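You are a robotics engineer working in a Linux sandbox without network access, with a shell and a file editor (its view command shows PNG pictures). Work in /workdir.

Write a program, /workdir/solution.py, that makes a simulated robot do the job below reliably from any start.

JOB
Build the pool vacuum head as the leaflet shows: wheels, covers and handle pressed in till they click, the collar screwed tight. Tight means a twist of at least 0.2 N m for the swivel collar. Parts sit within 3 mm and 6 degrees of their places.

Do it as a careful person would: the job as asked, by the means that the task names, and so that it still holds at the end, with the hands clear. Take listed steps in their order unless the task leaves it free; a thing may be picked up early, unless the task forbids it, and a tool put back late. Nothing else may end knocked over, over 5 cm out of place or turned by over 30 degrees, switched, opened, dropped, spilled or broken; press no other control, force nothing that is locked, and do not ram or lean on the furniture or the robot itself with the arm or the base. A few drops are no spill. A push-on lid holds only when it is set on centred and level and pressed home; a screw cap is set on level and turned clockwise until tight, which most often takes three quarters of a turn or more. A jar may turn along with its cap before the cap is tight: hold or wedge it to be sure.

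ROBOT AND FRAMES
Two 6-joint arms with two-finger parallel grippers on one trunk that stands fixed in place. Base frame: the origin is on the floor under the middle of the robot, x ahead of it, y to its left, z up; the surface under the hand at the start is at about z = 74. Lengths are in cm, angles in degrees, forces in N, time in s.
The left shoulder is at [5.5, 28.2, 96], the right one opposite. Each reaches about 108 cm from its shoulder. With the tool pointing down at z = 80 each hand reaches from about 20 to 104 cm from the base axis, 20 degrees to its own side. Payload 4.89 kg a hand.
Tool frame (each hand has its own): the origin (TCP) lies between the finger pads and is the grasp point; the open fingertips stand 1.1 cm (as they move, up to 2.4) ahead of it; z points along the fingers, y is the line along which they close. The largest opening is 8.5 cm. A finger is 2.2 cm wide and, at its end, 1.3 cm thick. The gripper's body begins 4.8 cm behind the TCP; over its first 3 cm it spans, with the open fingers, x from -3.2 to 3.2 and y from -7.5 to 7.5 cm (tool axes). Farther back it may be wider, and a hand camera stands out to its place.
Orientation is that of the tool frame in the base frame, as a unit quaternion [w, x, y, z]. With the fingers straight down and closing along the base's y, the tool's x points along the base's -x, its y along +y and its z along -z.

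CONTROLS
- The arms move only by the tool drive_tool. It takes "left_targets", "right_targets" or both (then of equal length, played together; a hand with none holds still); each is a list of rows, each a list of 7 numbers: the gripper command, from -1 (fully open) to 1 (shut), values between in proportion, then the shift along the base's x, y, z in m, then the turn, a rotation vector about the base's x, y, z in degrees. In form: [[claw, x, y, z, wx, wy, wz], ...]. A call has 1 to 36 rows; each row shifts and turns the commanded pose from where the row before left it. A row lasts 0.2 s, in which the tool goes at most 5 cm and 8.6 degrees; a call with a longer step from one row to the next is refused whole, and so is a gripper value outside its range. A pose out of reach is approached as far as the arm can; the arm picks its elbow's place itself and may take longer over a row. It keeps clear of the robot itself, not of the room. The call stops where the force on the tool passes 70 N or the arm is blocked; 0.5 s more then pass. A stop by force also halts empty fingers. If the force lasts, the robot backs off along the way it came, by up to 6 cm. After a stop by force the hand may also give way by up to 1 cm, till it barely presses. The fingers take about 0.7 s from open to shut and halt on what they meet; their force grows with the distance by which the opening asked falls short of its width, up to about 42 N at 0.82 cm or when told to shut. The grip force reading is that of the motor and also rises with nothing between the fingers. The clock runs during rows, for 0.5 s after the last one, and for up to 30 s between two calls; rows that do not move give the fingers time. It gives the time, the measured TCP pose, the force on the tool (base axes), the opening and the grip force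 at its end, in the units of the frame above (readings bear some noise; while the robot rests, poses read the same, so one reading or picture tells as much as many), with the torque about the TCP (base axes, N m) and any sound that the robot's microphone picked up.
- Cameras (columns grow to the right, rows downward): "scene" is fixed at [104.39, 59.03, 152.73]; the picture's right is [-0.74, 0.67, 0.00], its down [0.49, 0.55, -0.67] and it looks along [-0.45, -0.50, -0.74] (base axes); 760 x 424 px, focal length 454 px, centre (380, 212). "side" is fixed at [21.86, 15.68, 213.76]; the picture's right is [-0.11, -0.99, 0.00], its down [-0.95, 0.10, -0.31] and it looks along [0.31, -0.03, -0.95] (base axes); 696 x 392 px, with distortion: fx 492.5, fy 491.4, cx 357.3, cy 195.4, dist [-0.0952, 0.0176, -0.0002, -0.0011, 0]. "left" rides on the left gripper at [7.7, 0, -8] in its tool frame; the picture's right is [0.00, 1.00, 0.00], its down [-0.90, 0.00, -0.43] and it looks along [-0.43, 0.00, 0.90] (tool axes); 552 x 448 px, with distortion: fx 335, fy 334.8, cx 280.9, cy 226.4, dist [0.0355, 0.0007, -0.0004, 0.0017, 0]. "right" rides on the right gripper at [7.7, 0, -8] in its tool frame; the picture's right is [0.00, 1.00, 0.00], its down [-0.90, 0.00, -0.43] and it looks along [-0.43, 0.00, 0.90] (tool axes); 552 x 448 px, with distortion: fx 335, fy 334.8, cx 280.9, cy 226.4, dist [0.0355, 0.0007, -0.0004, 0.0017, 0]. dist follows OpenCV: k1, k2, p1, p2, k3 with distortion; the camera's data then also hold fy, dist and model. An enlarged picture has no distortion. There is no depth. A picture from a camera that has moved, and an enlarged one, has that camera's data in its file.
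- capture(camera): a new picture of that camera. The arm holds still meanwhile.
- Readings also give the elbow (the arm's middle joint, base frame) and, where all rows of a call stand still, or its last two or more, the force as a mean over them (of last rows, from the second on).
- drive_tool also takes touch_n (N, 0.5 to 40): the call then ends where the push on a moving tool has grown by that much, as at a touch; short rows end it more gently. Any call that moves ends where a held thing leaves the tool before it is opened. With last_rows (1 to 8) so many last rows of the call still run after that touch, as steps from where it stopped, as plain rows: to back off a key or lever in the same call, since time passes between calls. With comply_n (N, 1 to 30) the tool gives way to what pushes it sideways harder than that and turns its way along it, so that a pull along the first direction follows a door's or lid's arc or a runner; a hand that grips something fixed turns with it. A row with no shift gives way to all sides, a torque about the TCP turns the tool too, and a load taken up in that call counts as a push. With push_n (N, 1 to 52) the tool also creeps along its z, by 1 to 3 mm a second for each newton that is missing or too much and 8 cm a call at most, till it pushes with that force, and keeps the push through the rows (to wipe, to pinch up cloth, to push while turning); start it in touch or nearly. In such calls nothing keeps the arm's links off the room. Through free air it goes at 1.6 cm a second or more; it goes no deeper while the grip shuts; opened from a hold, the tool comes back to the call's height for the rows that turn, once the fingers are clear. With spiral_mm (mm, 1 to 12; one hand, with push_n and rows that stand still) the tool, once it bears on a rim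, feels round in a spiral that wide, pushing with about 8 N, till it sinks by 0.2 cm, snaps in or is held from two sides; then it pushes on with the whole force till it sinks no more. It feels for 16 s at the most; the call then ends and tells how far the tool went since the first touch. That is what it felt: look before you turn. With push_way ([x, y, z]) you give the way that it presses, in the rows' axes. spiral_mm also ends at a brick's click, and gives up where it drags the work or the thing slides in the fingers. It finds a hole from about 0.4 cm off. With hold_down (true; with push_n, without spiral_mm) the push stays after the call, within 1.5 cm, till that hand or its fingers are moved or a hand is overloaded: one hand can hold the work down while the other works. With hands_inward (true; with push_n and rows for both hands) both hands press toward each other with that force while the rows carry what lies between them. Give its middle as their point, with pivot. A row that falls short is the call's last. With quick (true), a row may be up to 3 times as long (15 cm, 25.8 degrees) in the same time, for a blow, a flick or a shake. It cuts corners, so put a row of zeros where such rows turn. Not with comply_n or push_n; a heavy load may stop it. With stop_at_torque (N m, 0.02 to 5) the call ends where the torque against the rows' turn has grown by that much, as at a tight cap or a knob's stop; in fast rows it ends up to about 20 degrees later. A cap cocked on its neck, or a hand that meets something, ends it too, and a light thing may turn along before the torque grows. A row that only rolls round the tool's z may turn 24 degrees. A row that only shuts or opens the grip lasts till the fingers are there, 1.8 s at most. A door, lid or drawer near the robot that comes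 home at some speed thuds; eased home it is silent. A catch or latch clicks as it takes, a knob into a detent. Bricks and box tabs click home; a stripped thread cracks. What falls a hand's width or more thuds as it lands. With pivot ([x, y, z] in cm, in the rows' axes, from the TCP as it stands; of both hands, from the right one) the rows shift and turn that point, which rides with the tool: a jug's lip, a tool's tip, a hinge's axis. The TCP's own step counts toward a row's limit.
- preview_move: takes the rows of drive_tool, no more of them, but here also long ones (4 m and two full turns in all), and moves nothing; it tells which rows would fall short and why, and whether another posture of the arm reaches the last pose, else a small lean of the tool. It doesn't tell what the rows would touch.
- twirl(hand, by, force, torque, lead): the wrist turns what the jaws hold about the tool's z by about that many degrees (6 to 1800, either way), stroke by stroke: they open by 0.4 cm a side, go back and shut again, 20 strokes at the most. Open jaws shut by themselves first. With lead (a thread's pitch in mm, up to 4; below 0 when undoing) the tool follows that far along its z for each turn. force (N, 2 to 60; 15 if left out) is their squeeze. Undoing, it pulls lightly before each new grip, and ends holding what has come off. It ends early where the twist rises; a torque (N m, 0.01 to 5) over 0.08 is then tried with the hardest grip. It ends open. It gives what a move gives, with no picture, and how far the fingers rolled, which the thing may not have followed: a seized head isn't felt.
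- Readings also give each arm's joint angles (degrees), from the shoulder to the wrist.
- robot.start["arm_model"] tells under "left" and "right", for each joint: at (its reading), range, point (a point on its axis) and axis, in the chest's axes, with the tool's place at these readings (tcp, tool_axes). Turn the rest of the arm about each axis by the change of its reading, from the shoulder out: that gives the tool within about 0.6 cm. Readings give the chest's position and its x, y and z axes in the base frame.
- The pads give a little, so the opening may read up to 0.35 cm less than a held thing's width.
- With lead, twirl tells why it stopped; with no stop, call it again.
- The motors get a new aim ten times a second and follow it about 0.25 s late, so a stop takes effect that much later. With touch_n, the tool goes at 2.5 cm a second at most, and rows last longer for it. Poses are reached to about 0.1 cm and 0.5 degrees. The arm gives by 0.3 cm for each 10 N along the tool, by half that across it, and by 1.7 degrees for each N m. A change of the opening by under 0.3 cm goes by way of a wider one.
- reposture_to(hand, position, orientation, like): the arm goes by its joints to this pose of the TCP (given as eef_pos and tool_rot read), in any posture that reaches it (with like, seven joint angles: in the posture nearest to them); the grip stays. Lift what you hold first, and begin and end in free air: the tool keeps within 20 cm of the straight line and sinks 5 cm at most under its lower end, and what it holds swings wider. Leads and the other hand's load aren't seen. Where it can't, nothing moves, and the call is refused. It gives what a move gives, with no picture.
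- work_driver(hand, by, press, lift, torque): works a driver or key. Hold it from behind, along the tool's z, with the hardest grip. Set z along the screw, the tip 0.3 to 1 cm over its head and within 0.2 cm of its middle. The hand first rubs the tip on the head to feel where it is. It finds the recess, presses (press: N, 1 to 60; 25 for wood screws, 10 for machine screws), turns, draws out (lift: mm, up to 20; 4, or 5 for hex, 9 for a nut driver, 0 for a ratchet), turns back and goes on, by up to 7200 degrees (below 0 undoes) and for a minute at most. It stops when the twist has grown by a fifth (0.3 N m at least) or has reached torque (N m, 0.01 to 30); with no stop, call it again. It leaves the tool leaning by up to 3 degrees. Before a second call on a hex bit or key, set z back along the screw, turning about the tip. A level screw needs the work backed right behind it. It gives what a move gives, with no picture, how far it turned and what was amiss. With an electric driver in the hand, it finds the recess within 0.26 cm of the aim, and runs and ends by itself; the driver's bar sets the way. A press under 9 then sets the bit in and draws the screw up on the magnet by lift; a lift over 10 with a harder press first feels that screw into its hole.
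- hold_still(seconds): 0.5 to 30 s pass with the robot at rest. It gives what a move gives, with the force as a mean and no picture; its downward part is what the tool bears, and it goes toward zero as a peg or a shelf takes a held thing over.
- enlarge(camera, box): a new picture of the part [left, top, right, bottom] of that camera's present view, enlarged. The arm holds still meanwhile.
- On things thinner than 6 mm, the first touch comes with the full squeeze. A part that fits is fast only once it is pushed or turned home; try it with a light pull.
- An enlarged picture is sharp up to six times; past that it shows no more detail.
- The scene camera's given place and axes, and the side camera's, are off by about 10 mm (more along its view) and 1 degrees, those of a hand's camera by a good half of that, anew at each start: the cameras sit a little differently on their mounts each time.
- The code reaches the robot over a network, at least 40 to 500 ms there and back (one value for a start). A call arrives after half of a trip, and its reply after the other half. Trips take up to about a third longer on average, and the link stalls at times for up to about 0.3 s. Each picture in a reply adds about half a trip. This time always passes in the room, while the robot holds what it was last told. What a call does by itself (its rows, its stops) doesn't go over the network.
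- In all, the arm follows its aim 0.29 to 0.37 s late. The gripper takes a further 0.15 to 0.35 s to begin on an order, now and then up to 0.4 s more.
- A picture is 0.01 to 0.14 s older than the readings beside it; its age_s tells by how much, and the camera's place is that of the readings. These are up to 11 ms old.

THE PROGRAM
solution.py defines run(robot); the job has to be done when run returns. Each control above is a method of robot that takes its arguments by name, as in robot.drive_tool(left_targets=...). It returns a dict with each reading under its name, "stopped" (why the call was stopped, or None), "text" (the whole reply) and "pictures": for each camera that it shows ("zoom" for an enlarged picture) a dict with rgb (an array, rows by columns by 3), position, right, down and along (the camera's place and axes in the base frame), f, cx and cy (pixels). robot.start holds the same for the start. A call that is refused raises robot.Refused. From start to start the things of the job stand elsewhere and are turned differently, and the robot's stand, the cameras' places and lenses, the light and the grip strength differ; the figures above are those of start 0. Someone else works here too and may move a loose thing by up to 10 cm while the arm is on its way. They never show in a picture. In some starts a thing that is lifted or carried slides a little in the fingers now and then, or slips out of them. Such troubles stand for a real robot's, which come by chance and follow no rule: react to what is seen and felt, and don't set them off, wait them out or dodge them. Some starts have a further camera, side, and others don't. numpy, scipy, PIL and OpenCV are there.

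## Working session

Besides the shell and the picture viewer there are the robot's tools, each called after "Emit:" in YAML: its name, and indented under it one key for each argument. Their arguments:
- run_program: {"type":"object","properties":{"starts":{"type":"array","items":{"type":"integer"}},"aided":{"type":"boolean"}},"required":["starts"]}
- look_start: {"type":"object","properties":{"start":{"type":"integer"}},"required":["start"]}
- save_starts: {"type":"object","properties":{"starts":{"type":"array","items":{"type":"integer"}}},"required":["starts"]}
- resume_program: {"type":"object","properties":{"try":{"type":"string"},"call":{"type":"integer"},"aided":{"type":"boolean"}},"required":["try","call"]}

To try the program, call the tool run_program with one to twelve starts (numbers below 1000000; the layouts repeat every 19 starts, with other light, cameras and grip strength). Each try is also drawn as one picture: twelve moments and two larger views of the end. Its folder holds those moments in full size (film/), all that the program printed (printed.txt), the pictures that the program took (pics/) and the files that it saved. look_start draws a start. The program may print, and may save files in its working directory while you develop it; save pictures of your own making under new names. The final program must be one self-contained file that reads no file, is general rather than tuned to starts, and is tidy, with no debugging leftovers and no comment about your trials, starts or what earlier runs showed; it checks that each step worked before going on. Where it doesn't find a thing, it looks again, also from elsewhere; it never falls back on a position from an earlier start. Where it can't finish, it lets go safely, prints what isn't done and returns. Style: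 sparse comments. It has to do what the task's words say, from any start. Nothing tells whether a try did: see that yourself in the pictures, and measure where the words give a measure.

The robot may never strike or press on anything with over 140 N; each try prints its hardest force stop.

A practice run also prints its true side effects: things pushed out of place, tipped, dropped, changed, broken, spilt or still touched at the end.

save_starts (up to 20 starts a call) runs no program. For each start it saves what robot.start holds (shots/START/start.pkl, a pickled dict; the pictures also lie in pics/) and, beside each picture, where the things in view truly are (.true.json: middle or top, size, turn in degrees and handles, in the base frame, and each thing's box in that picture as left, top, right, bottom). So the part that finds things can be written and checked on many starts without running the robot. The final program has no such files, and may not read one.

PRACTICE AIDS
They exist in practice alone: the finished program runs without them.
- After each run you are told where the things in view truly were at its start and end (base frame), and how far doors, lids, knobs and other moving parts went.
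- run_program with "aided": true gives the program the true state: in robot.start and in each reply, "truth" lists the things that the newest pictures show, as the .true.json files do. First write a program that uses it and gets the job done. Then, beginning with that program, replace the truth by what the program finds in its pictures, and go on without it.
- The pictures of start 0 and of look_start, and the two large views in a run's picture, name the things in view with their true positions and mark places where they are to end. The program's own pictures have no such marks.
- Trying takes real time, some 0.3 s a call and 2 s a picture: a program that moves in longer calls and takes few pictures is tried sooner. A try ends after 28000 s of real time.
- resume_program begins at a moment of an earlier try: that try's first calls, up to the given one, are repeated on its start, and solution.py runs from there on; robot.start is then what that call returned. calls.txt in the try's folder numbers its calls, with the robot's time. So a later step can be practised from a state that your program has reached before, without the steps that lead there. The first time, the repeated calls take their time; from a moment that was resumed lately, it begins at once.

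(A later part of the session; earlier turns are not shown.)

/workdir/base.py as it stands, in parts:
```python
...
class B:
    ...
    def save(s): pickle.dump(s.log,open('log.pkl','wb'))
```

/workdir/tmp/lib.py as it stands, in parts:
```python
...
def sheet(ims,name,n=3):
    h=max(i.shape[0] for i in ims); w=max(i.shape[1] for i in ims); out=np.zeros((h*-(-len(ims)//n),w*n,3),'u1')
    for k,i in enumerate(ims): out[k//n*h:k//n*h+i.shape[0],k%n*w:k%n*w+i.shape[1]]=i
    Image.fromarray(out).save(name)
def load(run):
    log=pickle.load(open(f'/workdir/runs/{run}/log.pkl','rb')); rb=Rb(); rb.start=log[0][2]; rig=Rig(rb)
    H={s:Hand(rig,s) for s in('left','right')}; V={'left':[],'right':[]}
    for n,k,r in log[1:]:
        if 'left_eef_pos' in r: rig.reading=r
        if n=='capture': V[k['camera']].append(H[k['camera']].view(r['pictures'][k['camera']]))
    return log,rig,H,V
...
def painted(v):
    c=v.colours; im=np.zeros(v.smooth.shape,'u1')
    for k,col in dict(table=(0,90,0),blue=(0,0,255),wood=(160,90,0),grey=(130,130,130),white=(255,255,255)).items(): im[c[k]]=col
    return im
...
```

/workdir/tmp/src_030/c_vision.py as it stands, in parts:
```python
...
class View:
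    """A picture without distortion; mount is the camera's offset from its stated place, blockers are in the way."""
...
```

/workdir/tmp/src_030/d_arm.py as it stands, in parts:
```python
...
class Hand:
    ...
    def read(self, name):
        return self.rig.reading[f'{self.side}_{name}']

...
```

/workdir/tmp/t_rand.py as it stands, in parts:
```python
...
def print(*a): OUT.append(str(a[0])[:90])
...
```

View /workdir/tmp/h2077z.png

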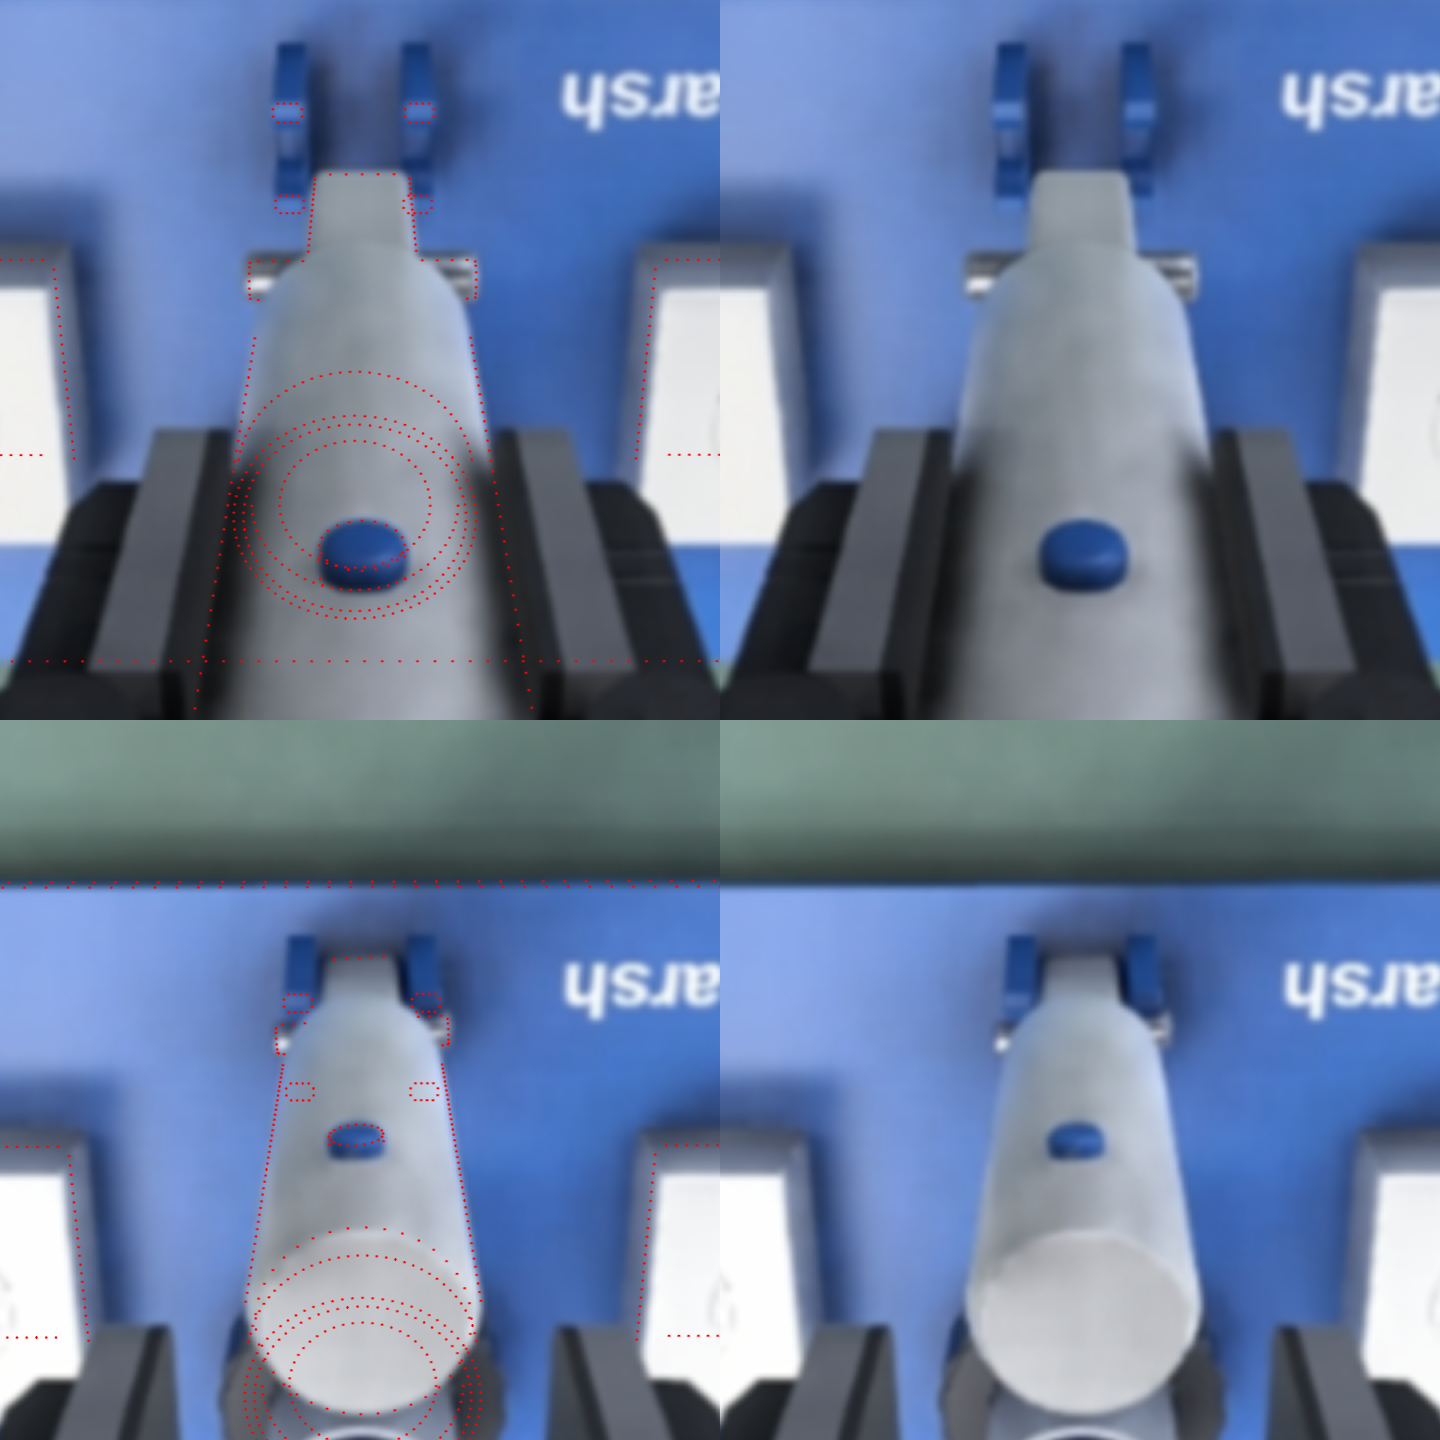

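Emit:
run_program:
  starts: [2082,2083,2084,2085,2086,2087,2088,2089,2090,2091,2092,2093]

```text
start 2082: the program ran to its end; ended at 103 s after 68 calls; force stops 0; side effects: none; picture: runs/035_start2082/film.png
truly, at the start (base frame, cm): vacuum plate middle [67.6, -9.1, 75.8], turned -88.0 degrees; steel weight middle [58.4, -32.4, 74.9], turned -117.0 degrees; steel weight middle [58.7, -47.6, 74.9], turned 42.0 degrees; steel weight middle [81.1, -10.1, 74.9], turned 116.0 degrees; steel weight middle [67.2, -40.9, 74.9], turned 164.0 degrees; hose swivel middle [87.1, 5.3, 76.0], turned -103.0 degrees; vacuum wheel middle [98.9, 12.3, 76.0], turned -103.0 degrees; vacuum wheel middle [89.9, -3.3, 76.0], turned -26.0 degrees; vacuum wheel middle [60.6, 30.9, 76.0], turned 53.0 degrees; vacuum wheel middle [95.9, 22.2, 76.0], turned 75.0 degrees; weight cover middle [65.5, -32.1, 75.1], turned -118.0 degrees; weight cover middle [82.4, -31.2, 75.1], turned -67.0 degrees; swivel collar middle [85.0, -20.1, 74.9], turned -87.0 degrees; pole handle middle [61.1, 12.4, 79.9], turned -73.0 degrees; parts holder middle [73.8, 21.0, 74.6], turned -90.0 degrees; leaflet middle [109.0, -16.0, 87.3], turned -82.0 degrees
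truly, at the end (base frame, cm): vacuum plate middle [67.6, -9.1, 75.8], turned -88.0 degrees; steel weight middle [58.4, -32.4, 74.9], turned -117.0 degrees; steel weight middle [58.7, -47.6, 74.9], turned 42.0 degrees; steel weight middle [81.1, -10.1, 74.9], turned 116.0 degrees; steel weight middle [67.2, -40.9, 74.9], turned 164.0 degrees; hose swivel middle [87.1, 5.3, 76.0], turned -103.0 degrees; vacuum wheel middle [98.9, 12.3, 76.0], turned -103.0 degrees; vacuum wheel middle [89.9, -3.3, 76.0], turned -26.0 degrees; vacuum wheel middle [60.6, 30.9, 76.0], turned 53.0 degrees; vacuum wheel middle [95.9, 22.2, 76.0], turned 75.0 degrees; weight cover middle [65.5, -32.1, 75.1], turned -118.0 degrees; weight cover middle [82.4, -31.2, 75.1], turned -67.0 degrees; swivel collar middle [85.0, -20.1, 74.9], turned -87.0 degrees; pole handle middle [61.1, 12.4, 79.9], turned -73.0 degrees
Stopped: the left camera could not be calibrated
Not done: fitting the wheel, fitting the weight, fitting the cover, fitting the swivel, fitting the collar, tightening the collar, fitting the handle

start 2083: the program ran to its end; ended at 558 s after 215 calls; force stops 0; side effects: none; picture: runs/035_start2083/film.png
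truly, at the start (base frame, cm): vacuum plate middle [68.0, 8.0, 75.8], turned -90.0 degrees; steel weight middle [67.6, -36.5, 74.9], turned 153.0 degrees; steel weight middle [56.3, -4.3, 74.9], turned -31.0 degrees; steel weight middle [95.3, -23.0, 74.9], turned -110.0 degrees; steel weight middle [74.7, -25.7, 74.9], turned 94.0 degrees; hose swivel middle [94.5, -6.4, 76.0], turned -177.0 degrees; vacuum wheel middle [65.0, 50.8, 76.0], turned -165.0 degrees; vacuum wheel middle [56.4, 16.1, 76.0], turned 21.0 degrees; vacuum wheel middle [91.4, 38.9, 76.0], turned 130.0 degrees; vacuum wheel middle [83.4, 19.2, 76.0], turned 41.0 degrees; weight cover middle [84.6, 3.9, 75.1], turned 40.0 degrees; weight cover middle [83.8, -5.4, 75.1], turned -118.0 degrees; swivel collar middle [83.4, -21.2, 74.9], turned -4.0 degrees; pole handle middle [72.4, 50.1, 79.9], turned -117.0 degrees; parts holder middle [73.8, 36.0, 74.6], turned -90.0 degrees
truly, at the end (base frame, cm): vacuum plate middle [68.0, 8.0, 75.8], turned -90.0 degrees; steel weight middle [66.9, -0.3, 76.3], turned 90.0 degrees; steel weight middle [69.1, 16.4, 76.3], turned -90.0 degrees; steel weight middle [69.1, -0.2, 76.3], turned -90.0 degrees; steel weight middle [66.9, 16.3, 76.3], turned 90.0 degrees; hose swivel middle [70.5, 8.0, 78.5], turned -177.0 degrees; vacuum wheel middle [72.0, 22.0, 76.1], turned -91.0 degrees; vacuum wheel middle [63.9, -6.0, 76.1], turned 90.0 degrees; vacuum wheel middle [64.0, 22.0, 76.1], turned 90.0 degrees; vacuum wheel middle [71.9, -6.0, 76.1], turned 90.0 degrees; weight cover middle [68.0, -0.3, 76.6], turned 0.0 degrees; weight cover middle [68.0, 16.3, 76.6], turned -90.0 degrees; swivel collar middle [70.6, 8.0, 76.7], turned 176.0 degrees;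 pole handle middle [62.8, 8.0, 81.3], turned -90.0 degrees
The vacuum head is built.

start 2084: the program ran to its end; ended at 600 s after 226 calls; force stops 0; side effects: none; picture: runs/035_start2084/film.png
truly, at the start (base frame, cm): vacuum plate middle [59.2, -7.6, 75.8], turned -91.0 degrees; steel weight middle [62.6, -52.5, 74.9], turned -168.0 degrees; steel weight middle [68.1, -32.9, 74.9], turned -115.0 degrees; steel weight middle [75.5, -27.8, 74.9], turned 113.0 degrees; steel weight middle [75.0, -35.1, 74.9], turned 159.0 degrees; hose swivel middle [80.4, -8.7, 76.0], turned -110.0 degrees; vacuum wheel middle [54.9, 17.4, 76.0], turned -122.0 degrees; vacuum wheel middle [65.1, 32.1, 76.0], turned -178.0 degrees; vacuum wheel middle [73.7, 0.5, 76.0], turned -174.0 degrees; vacuum wheel middle [71.6, 32.7, 76.0], turned -94.0 degrees; weight cover middle [85.1, -29.7, 75.1], turned -131.0 degrees; weight cover middle [82.9, -39.8, 75.1], turned -14.0 degrees; swivel collar middle [87.0, -19.1, 74.9], turned -7.0 degrees; pole handle middle [55.6, 31.5, 79.9], turned 122.0 degrees; parts holder middle [68.8, 21.0, 74.6], turned -90.0 degrees
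truly, at the end (base frame, cm): vacuum plate middle [58.8, -7.4, 75.8], turned -93.0 degrees; steel weight middle [58.1, 1.0, 76.3], turned -94.0 degrees; steel weight middle [60.3, 0.9, 76.3], turned -94.0 degrees; steel weight middle [59.5, -15.8, 76.3], turned 88.0 degrees; steel weight middle [57.3, -15.7, 76.3], turned 88.0 degrees; hose swivel middle [61.4, -7.5, 78.5], turned -111.0 degrees; vacuum wheel middle [62.1, -21.5, 76.1], turned -93.0 degrees; vacuum wheel middle [63.4, 6.4, 76.1], turned 87.0 degrees; vacuum wheel middle [54.1, -21.2, 76.1], turned -93.0 degrees; vacuum wheel middle [55.5, 6.8, 76.1], turned -92.0 degrees; weight cover middle [59.2, 0.9, 76.6], turned -93.0 degrees; weight cover middle [58.4, -15.7, 76.6], turned -3.0 degrees; swivel collar middle [61.4, -7.5, 76.7], turned 170.0 degrees; pole handle middle [53.6, -7.1, 81.3], turned 86.0 degrees
fitting the cover: the fingers did not close on it
The vacuum head is built.

start 2085: the program ran to its end; ended at 578 s after 213 calls; force stops 0; side effects: none; picture: runs/035_start2085/film.png
truly, at the start (base frame, cm): vacuum plate middle [72.7, -12.9, 75.8], turned -93.0 degrees; steel weight middle [67.1, -35.4, 74.9], turned 127.0 degrees; steel weight middle [87.5, -49.6, 74.9], turned -109.0 degrees; steel weight middle [85.5, -40.4, 74.9], turned -15.0 degrees; steel weight middle [60.8, -13.7, 74.9], turned -92.0 degrees; hose swivel middle [63.1, 10.1, 76.0], turned -164.0 degrees; vacuum wheel middle [93.1, 16.7, 76.0], turned -159.0 degrees; vacuum wheel middle [85.6, 2.1, 76.0], turned 0.0 degrees; vacuum wheel middle [91.1, -16.4, 76.0], turned 58.0 degrees; vacuum wheel middle [90.9, 27.7, 76.0], turned -109.0 degrees; weight cover middle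 [79.5, -53.6, 75.1], turned 152.0 degrees; weight cover middle [66.7, -47.3, 75.1], turned 37.0 degrees; swivel collar middle [89.3, -28.7, 74.9], turned 92.0 degrees; pole handle middle [92.0, 5.9, 79.9], turned -13.0 degrees; parts holder middle [78.8, 16.0, 74.6], turned -90.0 degrees
truly, at the end (base frame, cm): vacuum plate middle [72.2, -12.9, 75.8], turned -95.0 degrees; steel weight middle [70.4, -21.2, 76.3], turned 85.0 degrees; steel weight middle [74.0, -4.7, 76.3], turned -95.0 degrees; steel weight middle [72.6, -21.3, 76.3], turned -95.0 degrees; steel weight middle [71.8, -4.5, 76.3], turned -95.0 degrees; hose swivel middle [74.7, -13.2, 78.5], turned -169.0 degrees; vacuum wheel middle [77.4, 0.7, 76.1], turned -95.0 degrees; vacuum wheel middle [74.9, -27.2, 76.1], turned 85.0 degrees; vacuum wheel middle [66.9, -26.5, 76.1], turned 85.0 degrees; vacuum wheel middle [69.4, 1.4, 76.1], turned -95.0 degrees; weight cover middle [71.4, -21.2, 76.6], turned 175.0 degrees; weight cover middle [72.9, -4.7, 76.6], turned -5.0 degrees; swivel collar middle [74.8, -13.2, 76.7], turned -92.0 degrees; pole handle middle [67.0, -12.5, 81.3], turned -94.0 degrees
The vacuum head is built.

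start 2086: the program ran to its end; ended at 476 s after 214 calls; force stops 0; side effects: none; picture: runs/035_start2086/film.png
truly, at the start (base frame, cm): vacuum plate middle [58.0, -2.0, 75.8], turned -90.0 degrees; steel weight middle [53.0, -33.9, 74.9], turned -157.0 degrees; steel weight middle [52.2, -26.0, 74.9], turned 57.0 degrees; steel weight middle [86.3, -14.1, 74.9], turned 97.0 degrees; steel weight middle [71.0, -10.0, 74.9], turned 132.0 degrees; hose swivel middle [84.5, 23.3, 76.0], turned -170.0 degrees; vacuum wheel middle [82.1, 13.5, 76.0], turned -175.0 degrees; vacuum wheel middle [71.5, 37.4, 76.0], turned 1.0 degrees; vacuum wheel middle [74.0, -2.2, 76.0], turned 136.0 degrees; vacuum wheel middle [46.5, 9.7, 76.0], turned -32.0 degrees; weight cover middle [66.7, -26.5, 75.1], turned -174.0 degrees; weight cover middle [80.4, -23.6, 75.1], turned -42.0 degrees; swivel collar middle [71.8, 14.7, 74.9], turned -32.0 degrees; pole handle middle [51.9, 35.1, 79.9], turned -96.0 degrees; parts holder middle [63.8, 26.0, 74.6], turned -90.0 degrees
truly, at the end (base frame, cm): vacuum plate middle [57.9, -1.9, 75.8], turned -90.0 degrees; steel weight middle [59.0, -10.3, 76.3], turned -90.0 degrees; steel weight middle [59.0, 6.4, 76.3], turned 90.0 degrees; steel weight middle [56.7, -10.2, 76.3], turned 91.0 degrees; steel weight middle [56.7, 6.3, 76.3], turned 90.0 degrees; hose swivel middle [60.4, -1.9, 78.5], turned -170.0 degrees; vacuum wheel middle [53.9, 12.1, 76.1], turned -90.0 degrees; vacuum wheel middle [61.9, 12.1, 76.1], turned 90.0 degrees; vacuum wheel middle [53.8, -15.9, 76.1], turned 90.0 degrees; vacuum wheel middle [61.8, -15.9, 76.1], turned -90.0 degrees; weight cover middle [57.8, -10.2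, 76.6], turned -180.0 degrees; weight cover middle [57.9, 6.4, 76.6], turned 0.0 degrees; swivel collar middle [60.5, -1.9, 76.7], turned 149.0 degrees; pole handle middle [52.7, -1.9, 81.3], turned -88.0 degrees
The vacuum head is built.

start 2087: the program ran to its end; ended at 570 s after 232 calls; force stops 0; side effects: none; picture: runs/035_start2087/film.png
truly, at the start (base frame, cm): vacuum plate middle [74.2, 10.4, 75.8], turned -89.0 degrees; steel weight middle [61.8, 2.6, 74.9], turned -17.0 degrees; steel weight middle [61.7, -3.5, 74.9], turned -136.0 degrees; steel weight middle [64.0, -25.6, 74.9], turned 139.0 degrees; steel weight middle [76.6, -18.7, 74.9], turned -154.0 degrees; hose swivel middle [93.4, 24.6, 76.0], turned -30.0 degrees; vacuum wheel middle [93.9, 34.2, 76.0], turned -85.0 degrees; vacuum wheel middle [94.6, 44.4, 76.0], turned 35.0 degrees; vacuum wheel middle [88.0, 15.0, 76.0], turned 1.0 degrees; vacuum wheel middle [82.4, 49.5, 76.0], turned 104.0 degrees; weight cover middle [79.2, -28.7, 75.1], turned 138.0 degrees; weight cover middle [84.4, -17.0, 75.1], turned 123.0 degrees; swivel collar middle [91.4, -7.7, 74.9], turned 116.0 degrees; pole handle middle [87.0, 22.0, 79.9], turned -23.0 degrees; parts holder middle [78.8, 36.0, 74.6], turned -90.0 degrees
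truly, at the end (base frame, cm): vacuum plate middle [74.5, 10.5, 75.8], turned -90.0 degrees; steel weight middle [75.6, 18.8, 76.3], turned -90.0 degrees; steel weight middle [73.4, 18.7, 76.3], turned -89.0 degrees; steel weight middle [75.7, 2.1, 76.3], turned 91.0 degrees; steel weight middle [73.5, 2.2, 76.3], turned -89.0 degrees; hose swivel middle [77.1, 10.4, 78.5], turned -29.0 degrees; vacuum wheel middle [70.5, 24.4, 76.1], turned -90.0 degrees; vacuum wheel middle [70.6, -3.6, 76.1], turned 90.0 degrees; vacuum wheel middle [78.5, 24.5, 76.1], turned 90.0 degrees; vacuum wheel middle [78.6, -3.5, 76.1], turned 90.0 degrees; weight cover middle [74.5, 18.8, 76.6], turned -180.0 degrees; weight cover middle [74.6, 2.2, 76.6], turned 91.0 degrees; swivel collar middle [77.1, 10.5, 76.7], turned -62.0 degrees; pole handle middle [69.3, 10.4, 81.3], turned -90.0 degrees
The vacuum head is built.

start 2088: the program ran to its end; ended at 610 s after 242 calls; force stops 0; side effects: none; picture: runs/035_start2088/film.png
truly, at the start (base frame, cm): vacuum plate middle [50.6, -3.4, 75.8], turned -88.0 degrees; steel weight middle [46.0, -23.1, 74.9], turned -171.0 degrees; steel weight middle [47.9, -43.1, 74.9], turned 42.0 degrees; steel weight middle [73.0, -35.2, 74.9], turned -92.0 degrees; steel weight middle [64.9, -24.8, 74.9], turned 15.0 degrees; hose swivel middle [76.0, -9.1, 76.0], turned 154.0 degrees; vacuum wheel middle [47.1, 30.0, 76.0], turned -103.0 degrees; vacuum wheel middle [78.9, 14.1, 76.0], turned -64.0 degrees; vacuum wheel middle [64.4, -3.1, 76.0], turned -103.0 degrees; vacuum wheel middle [77.8, 8.0, 76.0], turned -174.0 degrees; weight cover middle [45.7, -32.8, 75.1], turned 180.0 degrees; weight cover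 middle [76.5, -21.7, 75.1], turned -81.0 degrees; swivel collar middle [64.6, -17.2, 74.9], turned 113.0 degrees; pole handle middle [72.8, -0.5, 79.9], turned -58.0 degrees; parts holder middle [58.8, 21.0, 74.6], turned -90.0 degrees; leaflet middle [93.8, -6.5, 87.3], turned -89.0 degrees
truly, at the end (base frame, cm): vacuum plate middle [49.8, -2.9, 75.8], turned -91.0 degrees; steel weight middle [48.9, 5.5, 76.3], turned 89.0 degrees; steel weight middle [48.6, -11.1, 76.3], turned 89.0 degrees; steel weight middle [50.8, -11.2, 76.3], turned -90.0 degrees; steel weight middle [51.0, 5.4, 76.3], turned -90.0 degrees; hose swivel middle [52.4, -2.9, 78.5], turned 154.0 degrees; vacuum wheel middle [53.7, -16.9, 76.1], turned 89.0 degrees; vacuum wheel middle [54.0, 11.1, 76.1], turned -91.0 degrees; vacuum wheel middle [45.7, -16.9, 76.1], turned -91.0 degrees; vacuum wheel middle [46.0, 11.1, 76.1], turned -91.0 degrees; weight cover middle [49.7, -11.2, 76.6], turned 179.0 degrees; weight cover middle [49.9, 5.4, 76.6], turned -91.0 degrees; swivel collar middle [52.4, -2.9, 76.7], turned -67.0 degrees; pole handle middle [44.6, -2.9, 81.3], turned -91.0 degrees
fitting the wheel: the fingers did not close on it
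The vacuum head is built.

start 2089: the program ran to its end; ended at 634 s after 263 calls; force stops 0; side effects: none; picture: runs/035_start2089/film.png
truly, at the start (base frame, cm): vacuum plate middle [76.3, -4.3, 75.8], turned 93.0 degrees; steel weight middle [70.4, -27.6, 74.9], turned 14.0 degrees; steel weight middle [84.4, -26.2, 74.9], turned 38.0 degrees; steel weight middle [76.9, -30.0, 74.9], turned 160.0 degrees; steel weight middle [72.8, -37.1, 74.9], turned 87.0 degrees; hose swivel middle [98.9, 14.9, 76.0], turned 45.0 degrees; vacuum wheel middle [72.9, 14.3, 76.0], turned 168.0 degrees; vacuum wheel middle [106.7, 28.3, 76.0], turned -177.0 degrees; vacuum wheel middle [85.9, 40.6, 76.0], turned -23.0 degrees; vacuum wheel middle [75.5, 34.8, 76.0], turned 109.0 degrees; weight cover middle [91.5, -9.9, 75.1], turned -116.0 degrees; weight cover middle [92.8, -26.3, 75.1], turned 131.0 degrees; swivel collar middle [95.3, -0.4, 74.9], turned -3.0 degrees; pole handle middle [90.3, 16.5, 79.9], turned -18.0 degrees; parts holder middle [83.8, 26.0, 74.6], turned -90.0 degrees
truly, at the end (base frame, cm): vacuum plate middle [76.0, -4.2, 75.8], turned 92.0 degrees; steel weight middle [75.3, -12.5, 76.3], turned -87.0 degrees; steel weight middle [74.5, 4.1, 76.3], turned 92.0 degrees; steel weight middle [77.5, -12.4, 76.3], turned 93.0 degrees; steel weight middle [76.8, 4.1, 76.3], turned 93.0 degrees; hose swivel middle [73.4, -4.3, 78.5], turned 49.0 degrees; vacuum wheel middle [80.6, -18.0, 76.1], turned 92.0 degrees; vacuum wheel middle [79.4, 9.9, 76.1], turned 92.0 degrees; vacuum wheel middle [72.6, -18.4, 76.1], turned -88.0 degrees; vacuum wheel middle [71.5, 9.6, 76.1], turned 92.0 degrees; weight cover middle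 [76.4, -12.5, 76.6], turned -88.0 degrees; weight cover middle [75.7, 4.1, 76.6], turned 92.0 degrees; swivel collar middle [73.4, -4.3, 76.7], turned -180.0 degrees; pole handle middle [81.2, -4.0, 81.3], turned -88.0 degrees
fitting the weight: the fingers did not close on it
The vacuum head is built.

start 2090: the program ran to its end; ended at 581 s after 219 calls; force stops 0; side effects: none; picture: runs/035_start2090/film.png
truly, at the start (base frame, cm): vacuum plate middle [55.0, 7.2, 75.8], turned -91.0 degrees; steel weight middle [79.5, -6.1, 74.9], turned 128.0 degrees; steel weight middle [71.0, -17.8, 74.9], turned -96.0 degrees; steel weight middle [81.4, -18.5, 74.9], turned 179.0 degrees; steel weight middle [65.9, -15.1, 74.9], turned 20.0 degrees; hose swivel middle [69.8, 22.4, 76.0], turned -139.0 degrees; vacuum wheel middle [77.8, 17.6, 76.0], turned 165.0 degrees; vacuum wheel middle [49.7, 45.7, 76.0], turned 126.0 degrees; vacuum wheel middle [73.0, 2.4, 76.0], turned -178.0 degrees; vacuum wheel middle [86.5, 15.1, 76.0], turned -36.0 degrees; weight cover middle [61.3, -25.3, 75.1], turned 172.0 degrees; weight cover middle [69.5, -38.5, 75.1], turned -24.0 degrees; swivel collar middle [72.4, 9.7, 74.9], turned -71.0 degrees; pole handle middle [48.9, 29.2, 79.9], turned 121.0 degrees; parts holder middle [63.8, 36.0, 74.6], turned -90.0 degrees
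truly, at the end (base frame, cm): vacuum plate middle [54.9, 7.2, 75.8], turned -92.0 degrees; steel weight middle [54.0, 15.6, 76.3], turned 89.0 degrees; steel weight middle [56.3, 15.5, 76.3], turned -92.0 degrees; steel weight middle [55.7, -1.1, 76.3], turned 88.0 degrees; steel weight middle [53.6, -1.0, 76.3], turned 89.0 degrees; hose swivel middle [57.4, 7.2, 78.5], turned -141.0 degrees; vacuum wheel middle [50.5, -6.6, 76.1], turned 88.0 degrees; vacuum wheel middle [51.2, 21.4, 76.1], turned -92.0 degrees; vacuum wheel middle [59.2, 21.1, 76.1], turned -91.0 degrees; vacuum wheel middle [58.5, -6.9, 76.1], turned -92.0 degrees; weight cover middle [54.6, -1.0, 76.6], turned 178.0 degrees; weight cover middle [55.1, 15.5, 76.6], turned -2.0 degrees; swivel collar middle [57.5, 7.2, 76.7], turned 108.0 degrees; pole handle middle [49.7, 7.4, 81.3], turned 89.0 degrees; parts holder middle [63.8, 36.0, 74.6], turned -90.0 degrees
The vacuum head is built.

start 2091: the program ran to its end; ended at 538 s after 233 calls; force stops 0; side effects: none; picture: runs/035_start2091/film.png
truly, at the start (base frame, cm): vacuum plate middle [59.7, 7.8, 75.8], turned -90.0 degrees; steel weight middle [76.6, 0.4, 74.9], turned -7.0 degrees; steel weight middle [77.7, -14.1, 74.9], turned -174.0 degrees; steel weight middle [53.7, -13.5, 74.9], turned 39.0 degrees; steel weight middle [70.7, -13.7, 74.9], turned -101.0 degrees; hose swivel middle [73.7, 13.1, 76.0], turned 176.0 degrees; vacuum wheel middle [81.2, 16.1, 76.0], turned 158.0 degrees; vacuum wheel middle [48.7, 39.8, 76.0], turned 53.0 degrees; vacuum wheel middle [61.9, 52.5, 76.0], turned -171.0 degrees; vacuum wheel middle [85.0, 25.1, 76.0], turned -40.0 degrees; weight cover middle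 [83.2, 7.4, 75.1], turned 81.0 degrees; weight cover middle [72.8, -6.3, 75.1], turned 18.0 degrees; swivel collar middle [69.5, -27.0, 74.9], turned -170.0 degrees; pole handle middle [74.4, 22.1, 79.9], turned 109.0 degrees; parts holder middle [63.8, 36.0, 74.6], turned -90.0 degrees; leaflet middle [99.9, 8.7, 87.3], turned -93.0 degrees
truly, at the end (base frame, cm): vacuum plate middle [59.7, 7.7, 75.8], turned -90.0 degrees; steel weight middle [60.8, 16.0, 76.3], turned -89.0 degrees; steel weight middle [58.6, -0.6, 76.3], turned -90.0 degrees; steel weight middle [58.6, 16.0, 76.3], turned 90.0 degrees; steel weight middle [60.8, -0.6, 76.3], turned -90.0 degrees; hose swivel middle [62.4, 7.8, 78.5], turned 177.0 degrees; vacuum wheel middle [63.7, 21.7, 76.1], turned 90.0 degrees; vacuum wheel middle [63.8, -6.3, 76.1], turned 90.0 degrees; vacuum wheel middle [55.8, -6.3, 76.1], turned -90.0 degrees; vacuum wheel middle [55.7, 21.7, 76.1], turned -90.0 degrees; weight cover middle [59.8, -0.6, 76.6], turned 90.0 degrees; weight cover middle [59.7, 16.0, 76.6], turned 0.0 degrees; swivel collar middle [62.3, 7.7, 76.7], turned 11.0 degrees; pole handle middle [54.5, 7.7, 81.3], turned 92.0 degrees; parts holder middle [63.8, 36.0, 74.6], turned -90.0 degrees
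The vacuum head is built.

start 2092: the program ran to its end; ended at 503 s after 213 calls; force stops 0; side effects: none; picture: runs/035_start2092/film.png
truly, at the start (base frame, cm): vacuum plate middle [73.9, -3.1, 75.8], turned -92.0 degrees; steel weight middle [70.7, -42.5, 74.9], turned 121.0 degrees; steel weight middle [62.3, -25.4, 74.9], turned 28.0 degrees; steel weight middle [87.2, -46.9, 74.9], turned -138.0 degrees; steel weight middle [70.2, -23.5, 74.9], turned -178.0 degrees; hose swivel middle [93.7, 0.4, 76.0], turned 13.0 degrees; vacuum wheel middle [79.9, 37.1, 76.0], turned -107.0 degrees; vacuum wheel middle [60.1, 21.9, 76.0], turned -51.0 degrees; vacuum wheel middle [87.3, -6.5, 76.0], turned 93.0 degrees; vacuum wheel middle [95.5, 12.5, 76.0], turned 16.0 degrees; weight cover middle [80.1, -31.2, 75.1], turned -139.0 degrees; weight cover middle [68.6, -34.9, 75.1], turned 4.0 degrees; swivel collar middle [90.5, -33.7, 74.9], turned 108.0 degrees; pole handle middle [72.2, 32.6, 79.9], turned -124.0 degrees; parts holder middle [78.8, 21.0, 74.6], turned -90.0 degrees
truly, at the end (base frame, cm): vacuum plate middle [73.3, -3.4, 75.8], turned -94.0 degrees; steel weight middle [71.6, -11.5, 76.3], turned 87.0 degrees; steel weight middle [74.9, 4.9, 76.3], turned -94.0 degrees; steel weight middle [72.7, 5.0, 76.3], turned -94.0 degrees; steel weight middle [73.7, -11.7, 76.3], turned -94.0 degrees; hose swivel middle [75.9, -3.6, 78.5], turned 10.0 degrees; vacuum wheel middle [70.3, 10.9, 76.1], turned -94.0 degrees; vacuum wheel middle [68.3, -17.1, 76.1], turned -94.0 degrees; vacuum wheel middle [76.3, -17.6, 76.1], turned 86.0 degrees; vacuum wheel middle [78.3, 10.3, 76.1], turned 86.0 degrees; weight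 cover middle [72.7, -11.7, 76.6], turned 176.0 degrees; weight cover middle [73.9, 4.9, 76.6], turned -4.0 degrees; swivel collar middle [75.9, -3.6, 76.7], turned -74.0 degrees; pole handle middle [68.1, -3.0, 81.3], turned -94.0 degrees
The vacuum head is built.

start 2093: the program ran to its end; ended at 625 s after 226 calls; force stops 0; side effects: none; picture: runs/035_start2093/film.png
truly, at the start (base frame, cm): vacuum plate middle [73.7, -2.8, 75.8], turned -88.0 degrees; steel weight middle [76.8, -29.6, 74.9], turned 0.0 degrees; steel weight middle [95.0, -39.9, 74.9], turned -144.0 degrees; steel weight middle [73.5, -22.6, 74.9], turned 166.0 degrees; steel weight middle [72.1, -34.5, 74.9], turned -121.0 degrees; hose swivel middle [98.5, 6.3, 76.0], turned -98.0 degrees; vacuum wheel middle [67.0, 18.3, 76.0], turned 128.0 degrees; vacuum wheel middle [61.6, 26.1, 76.0], turned 15.0 degrees; vacuum wheel middle [94.9, 21.1, 76.0], turned 42.0 degrees; vacuum wheel middle [93.4, 13.0, 76.0], turned -153.0 degrees; weight cover middle [93.2, -1.2, 75.1], turned 86.0 degrees; weight cover middle [89.8, -31.1, 75.1], turned -100.0 degrees; swivel collar middle [80.8, -40.3, 74.9], turned 51.0 degrees; pole handle middle [85.6, 12.4, 79.9], turned -55.0 degrees; parts holder middle [78.8, 26.0, 74.6], turned -90.0 degrees
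truly, at the end (base frame, cm): vacuum plate middle [73.3, -2.8, 75.8], turned -89.0 degrees; steel weight middle [74.2, 5.5, 76.3], turned -89.0 degrees; steel weight middle [74.5, -11.0, 76.3], turned 91.0 degrees; steel weight middle [72.0, 5.5, 76.3], turned 92.0 degrees; steel weight middle [72.3, -11.0, 76.3], turned -88.0 degrees; hose swivel middle [75.9, -2.8, 78.5], turned -97.0 degrees; vacuum wheel middle [69.5, -16.8, 76.1], turned 91.0 degrees; vacuum wheel middle [77.5, -16.7, 76.1], turned 91.0 degrees; vacuum wheel middle [69.0, 11.2, 76.1], turned 91.0 degrees; vacuum wheel middle [77.0, 11.3, 76.1], turned -89.0 degrees; weight cover middle [73.4, -11.1, 76.6], turned 91.0 degrees; weight cover middle [73.1, 5.5, 76.6], turned -89.0 degrees; swivel collar middle [75.9, -2.7, 76.7], turned -127.0 degrees; pole handle middle [68.1, -2.9, 81.3], turned -89.0 degrees
The vacuum head is built.
```

```bash
cd /workdir && ls runs/035_start2082/pics | grep png | tr '\n' ' '; python3 - <<'EOF'
from PIL import Image
import glob
fs=sorted(glob.glob('/workdir/runs/035_start2082/pics/*.png'))
fs=[f for f in fs if '000_' not in f][:9]
o=Image.new('RGB',(552*3,448*3))
for k,f in enumerate(fs): o.paste(Image.open(f).convert('RGB').resize((552,448)),(552*(k%3),448*(k//3)))
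o.save('/workdir/tmp/c2082.png'); print(fs)
EOF
```

```text
000_left.png 000_right.png 000_scene.png 000_side.png 004_left.png 006_left.png 009_left.png 011_left.png 012_scene.png 014_left.png 017_left.png 019_left.png 022_left.png 023_scene.png 026_left.png 029_left.png 031_left.png 034_left.png 039_right.png 041_right.png 043_right.png 046_right.png 050_left.png 052_left.png 055_left.png 057_left.png 058_scene.png 061_left.png 064_left.png 066_left.png 068_left.png 073_right.png 076_right.png 078_right.png 080_right.png ['/workdir/runs/035_start2082/pics/004_left.png', '/workdir/runs/035_start2082/pics/006_left.png', '/workdir/runs/035_start2082/pics/009_left.png', '/workdir/runs/035_start2082/pics/011_left.png', '/workdir/runs/035_start2082/pics/012_scene.png', '/workdir/runs/035_start2082/pics/014_left.png', '/workdir/runs/035_start2082/pics/017_left.png', '/workdir/runs/035_start2082/pics/019_left.png', '/workdir/runs/035_start2082/pics/022_left.png']
```

View /workdir/tmp/c2082.png

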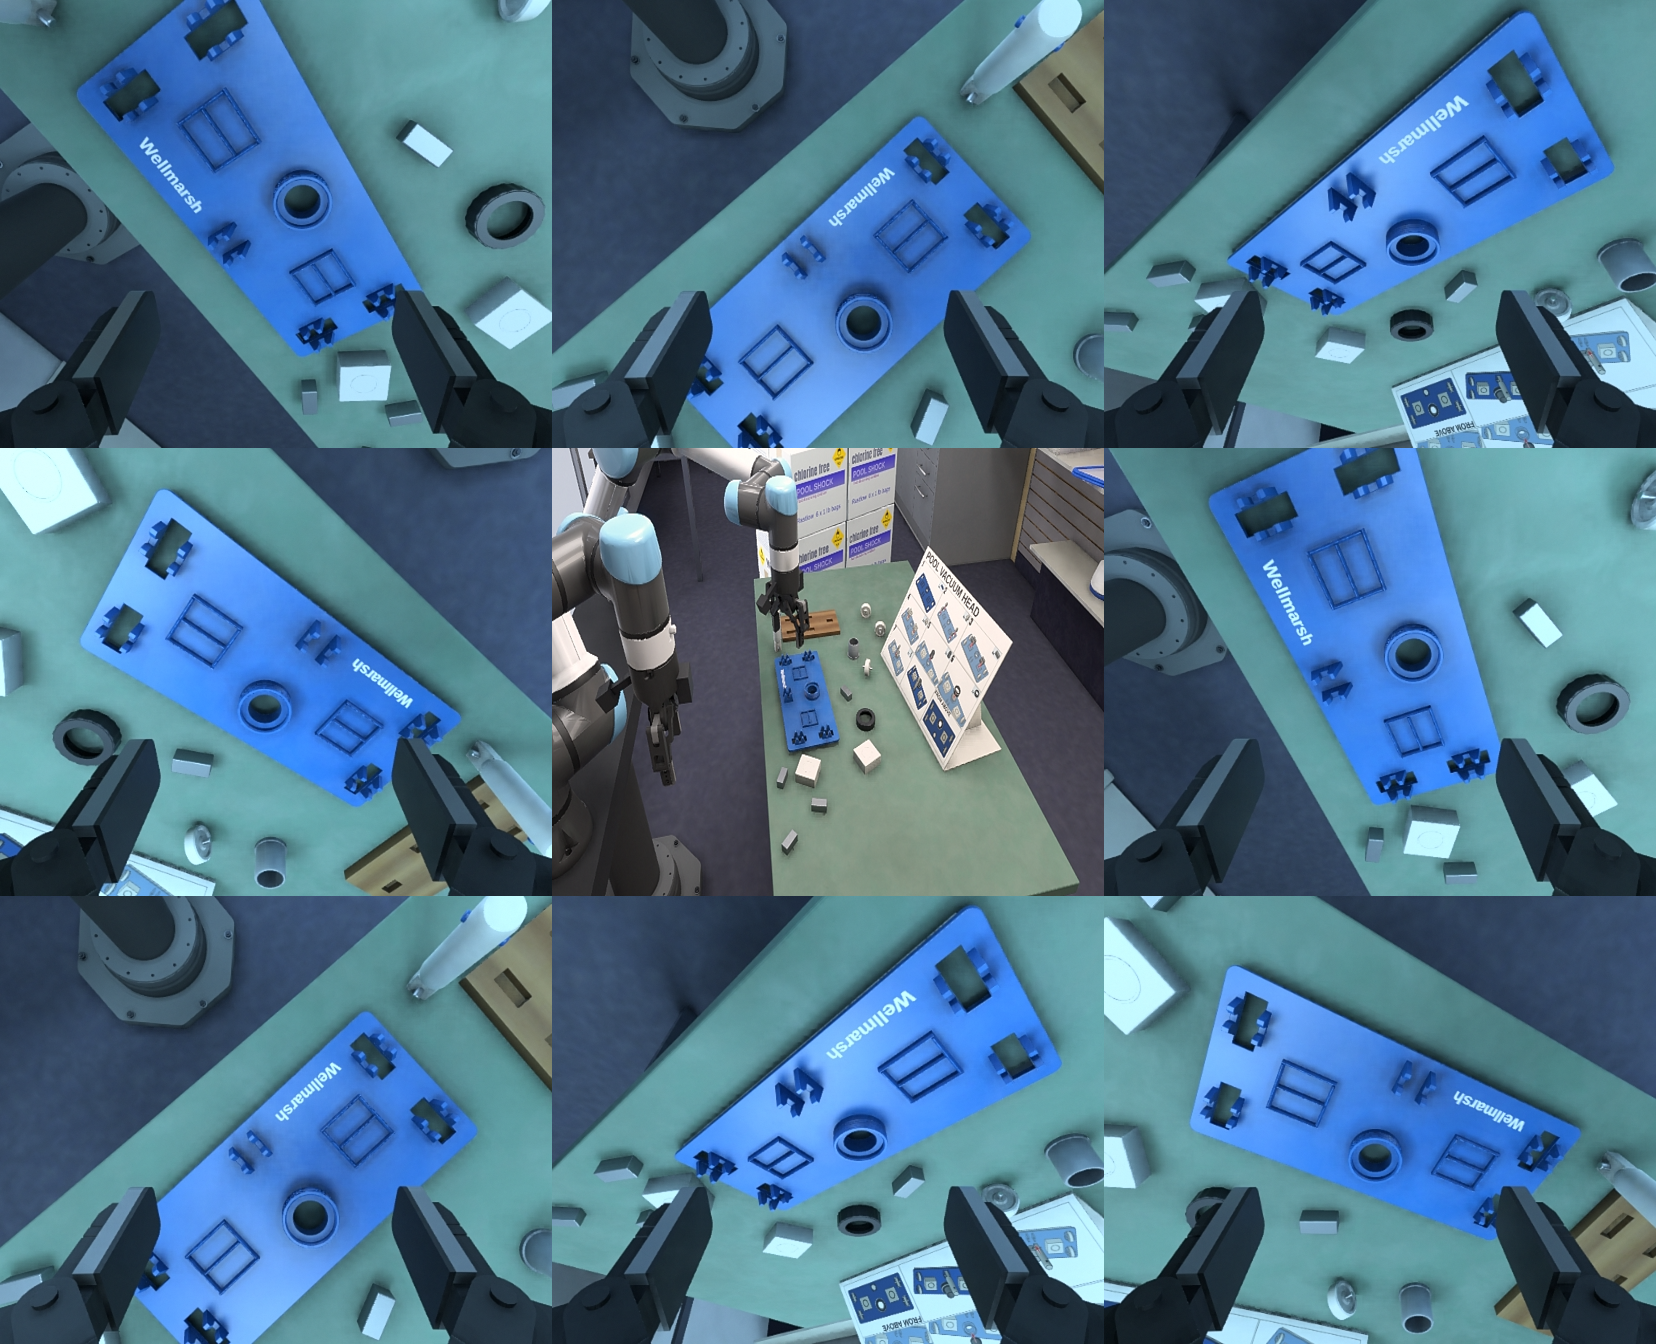

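```bash
cd /workdir && cat > tmp/picload.py <<'EOF'
exec(open('tmp/lib.py').read())
def pic(path):
    j=json.load(open(path[:-4]+'.json')); j['rgb']=np.array(Image.open(path).convert('RGB')); return j
EOF
cat > tmp/c2082.py <<'EOF'
exec(open('tmp/picload.py').read())
D='runs/035_start2082/pics/'
ims=[]
for n in ('000_left','004_left','006_left','009_left','011_left','039_right'):
    v=View(pic(D+n+'.png'),np.eye(4))
    light=np.log(v.smooth+8); green=light[...,1]-(light[...,0]+light[...,2])/2
    m=(green>0.08)&(np.abs(light[...,2]-light[...,0])<0.3)
    m2=green>0.12
    print(n,m.mean().round(3),np.median(v.smooth[m],0),m2.mean().round(3),np.median(v.smooth[m2],0), np.median((light[...,2]-light[...,0])[m2]), np.median(green[m2]))
    ims+= [cv2.resize(np.uint8(v.smooth),None,fx=.6,fy=.6),cv2.resize(painted(v),None,fx=.6,fy=.6)]
sheet(ims,'tmp/c2082m.png',4)
EOF
python3 tmp/c2082.py
```

```text
000_left 0.049 [136.88606  146.02057  126.920845] 0.407 [100.357895 160.56114  167.4516  ] 0.47855902 0.19864273
004_left 0.001 [191.99847 245.70287 254.9704 ] 0.443 [ 89.6711  142.70529 148.714  ] 0.46666837 0.19440699
006_left 0.032 [116.92978  120.64917  102.677376] 0.316 [ 85.19341 138.18118 143.65337] 0.4833815 0.2021985
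009_left 0.002 [132.8176  171.10321 181.36461] 0.428 [ 92.84657 147.38089 153.64764] 0.47363186 0.19536972
011_left 0.038 [138.2829  145.09204 121.41162] 0.447 [ 98.120636 156.27704  164.73727 ] 0.47099495 0.19605446
039_right 0.382 [104.75424 125.7047  111.65843] 0.352 [105.56415 126.43031 112.19925] 0.047986507 0.13801622
```

View /workdir/tmp/c2082m.png

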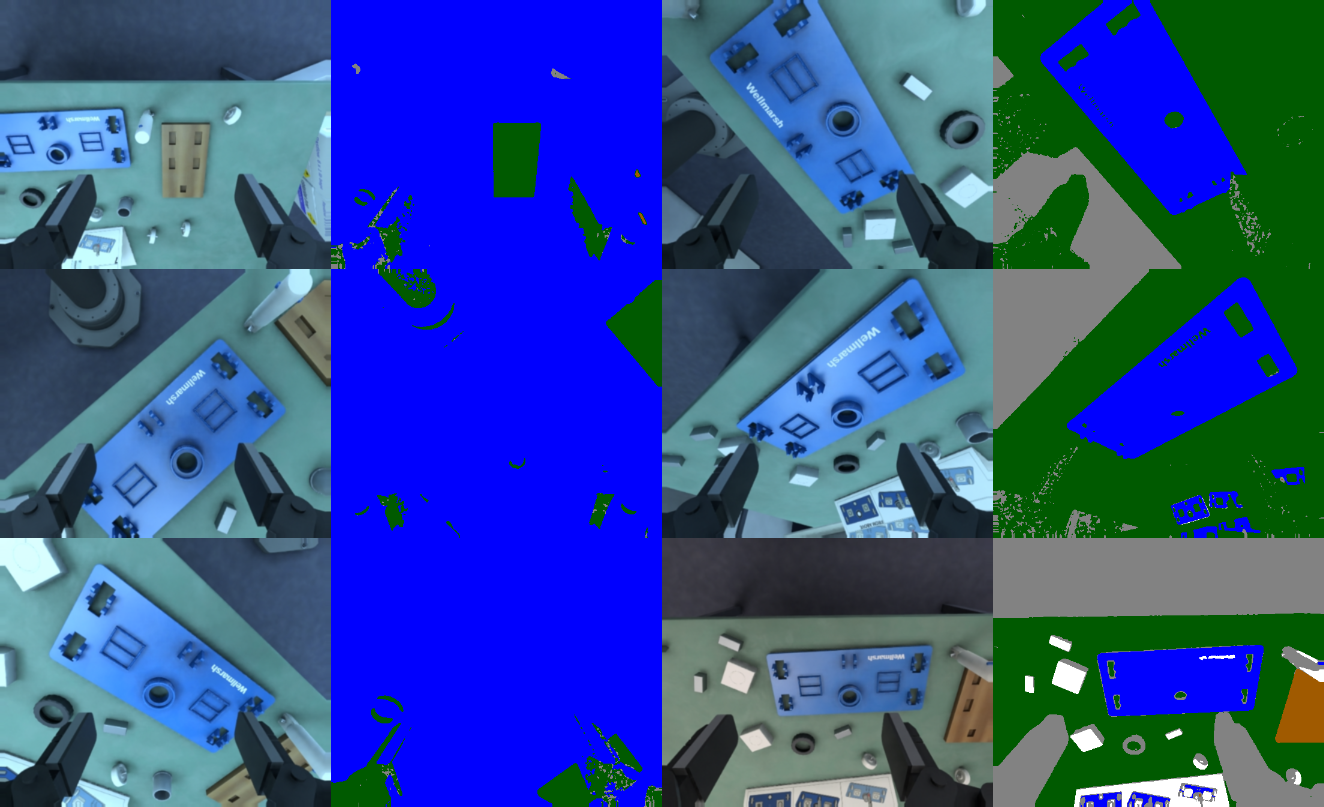

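Emit:
save_starts:
  starts: [5000,5001,5002,5003,5004,5005,5006,5007,5008,5009,5010,5011,5012,5013,5014,5015,5016,5017,5018,5019]

```text
shots/5000: start.pkl, pics/000_scene.true.json, pics/000_right.true.json, pics/000_left.true.json, pics/000_side.true.json
shots/5001: start.pkl, pics/000_scene.true.json, pics/000_right.true.json, pics/000_left.true.json, pics/000_side.true.json
shots/5002: start.pkl, pics/000_scene.true.json, pics/000_right.true.json, pics/000_left.true.json, pics/000_side.true.json
shots/5003: start.pkl, pics/000_scene.true.json, pics/000_right.true.json, pics/000_left.true.json, pics/000_side.true.json
shots/5004: start.pkl, pics/000_scene.true.json, pics/000_right.true.json, pics/000_left.true.json, pics/000_side.true.json
shots/5005: start.pkl, pics/000_scene.true.json, pics/000_right.true.json, pics/000_left.true.json, pics/000_side.true.json
shots/5006: start.pkl, pics/000_scene.true.json, pics/000_right.true.json, pics/000_left.true.json, pics/000_side.true.json
shots/5007: start.pkl, pics/000_scene.true.json, pics/000_right.true.json, pics/000_left.true.json, pics/000_side.true.json
shots/5008: start.pkl, pics/000_scene.true.json, pics/000_right.true.json, pics/000_left.true.json, pics/000_side.true.json
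shots/5009: start.pkl, pics/000_scene.true.json, pics/000_right.true.json, pics/000_left.true.json, pics/000_side.true.json
shots/5010: start.pkl, pics/000_scene.true.json, pics/000_right.true.json, pics/000_left.true.json, pics/000_side.true.json
shots/5011: start.pkl, pics/000_scene.true.json, pics/000_right.true.json, pics/000_left.true.json, pics/000_side.true.json
shots/5012: start.pkl, pics/000_scene.true.json, pics/000_right.true.json, pics/000_left.true.json, pics/000_side.true.json
shots/5013: start.pkl, pics/000_scene.true.json, pics/000_right.true.json, pics/000_left.true.json, pics/000_side.true.json
shots/5014: start.pkl, pics/000_scene.true.json, pics/000_right.true.json, pics/000_left.true.json, pics/000_side.true.json
shots/5015: start.pkl, pics/000_scene.true.json, pics/000_right.true.json, pics/000_left.true.json, pics/000_side.true.json
shots/5016: start.pkl, pics/000_scene.true.json, pics/000_right.true.json, pics/000_left.true.json, pics/000_side.true.json
shots/5017: start.pkl, pics/000_scene.true.json, pics/000_right.true.json, pics/000_left.true.json, pics/000_side.true.json
shots/5018: start.pkl, pics/000_scene.true.json, pics/000_right.true.json, pics/000_left.true.json, pics/000_side.true.json
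shots/5019: start.pkl, pics/000_scene.true.json, pics/000_right.true.json, pics/000_left.true.json, pics/000_side.true.json
```

```bash
cd /workdir && ls shots | wc -l && ls shots/3 shots/3/pics && python3 -c "
import json; d=json.load(open('shots/3/pics/000_scene.true.json')); print(d.keys()); print(d['things'][0]); print([t['name'] for t in d['things']])"; df -h /workdir | tail -1; nproc
```

```text
39
shots/3:
pics
start.pkl

shots/3/pics:
000_left.json
000_left.png
000_left.true.json
000_right.json
000_right.png
000_right.true.json
000_scene.json
000_scene.png
000_scene.true.json
000_side.json
000_side.png
000_side.true.json
dict_keys(['time_s', 'things'])
{'name': 'vacuum plate', 'centre': [73.7, -2.8, 75.8], 'size': [33.0, 15.2, 3.6], 'yaw': -88.0, 'tilt': 0, 'foot_top_z': [74.0, 77.6], 'box': [314, 168, 440, 297]}
['vacuum plate', 'steel weight', 'steel weight', 'steel weight', 'steel weight', 'hose swivel', 'vacuum wheel', 'vacuum wheel', 'vacuum wheel', 'vacuum wheel', 'weight cover', 'weight cover', 'swivel collar', 'pole handle', 'parts holder']
/dev/vda        252G  7.9G   74G  10% /
2
```

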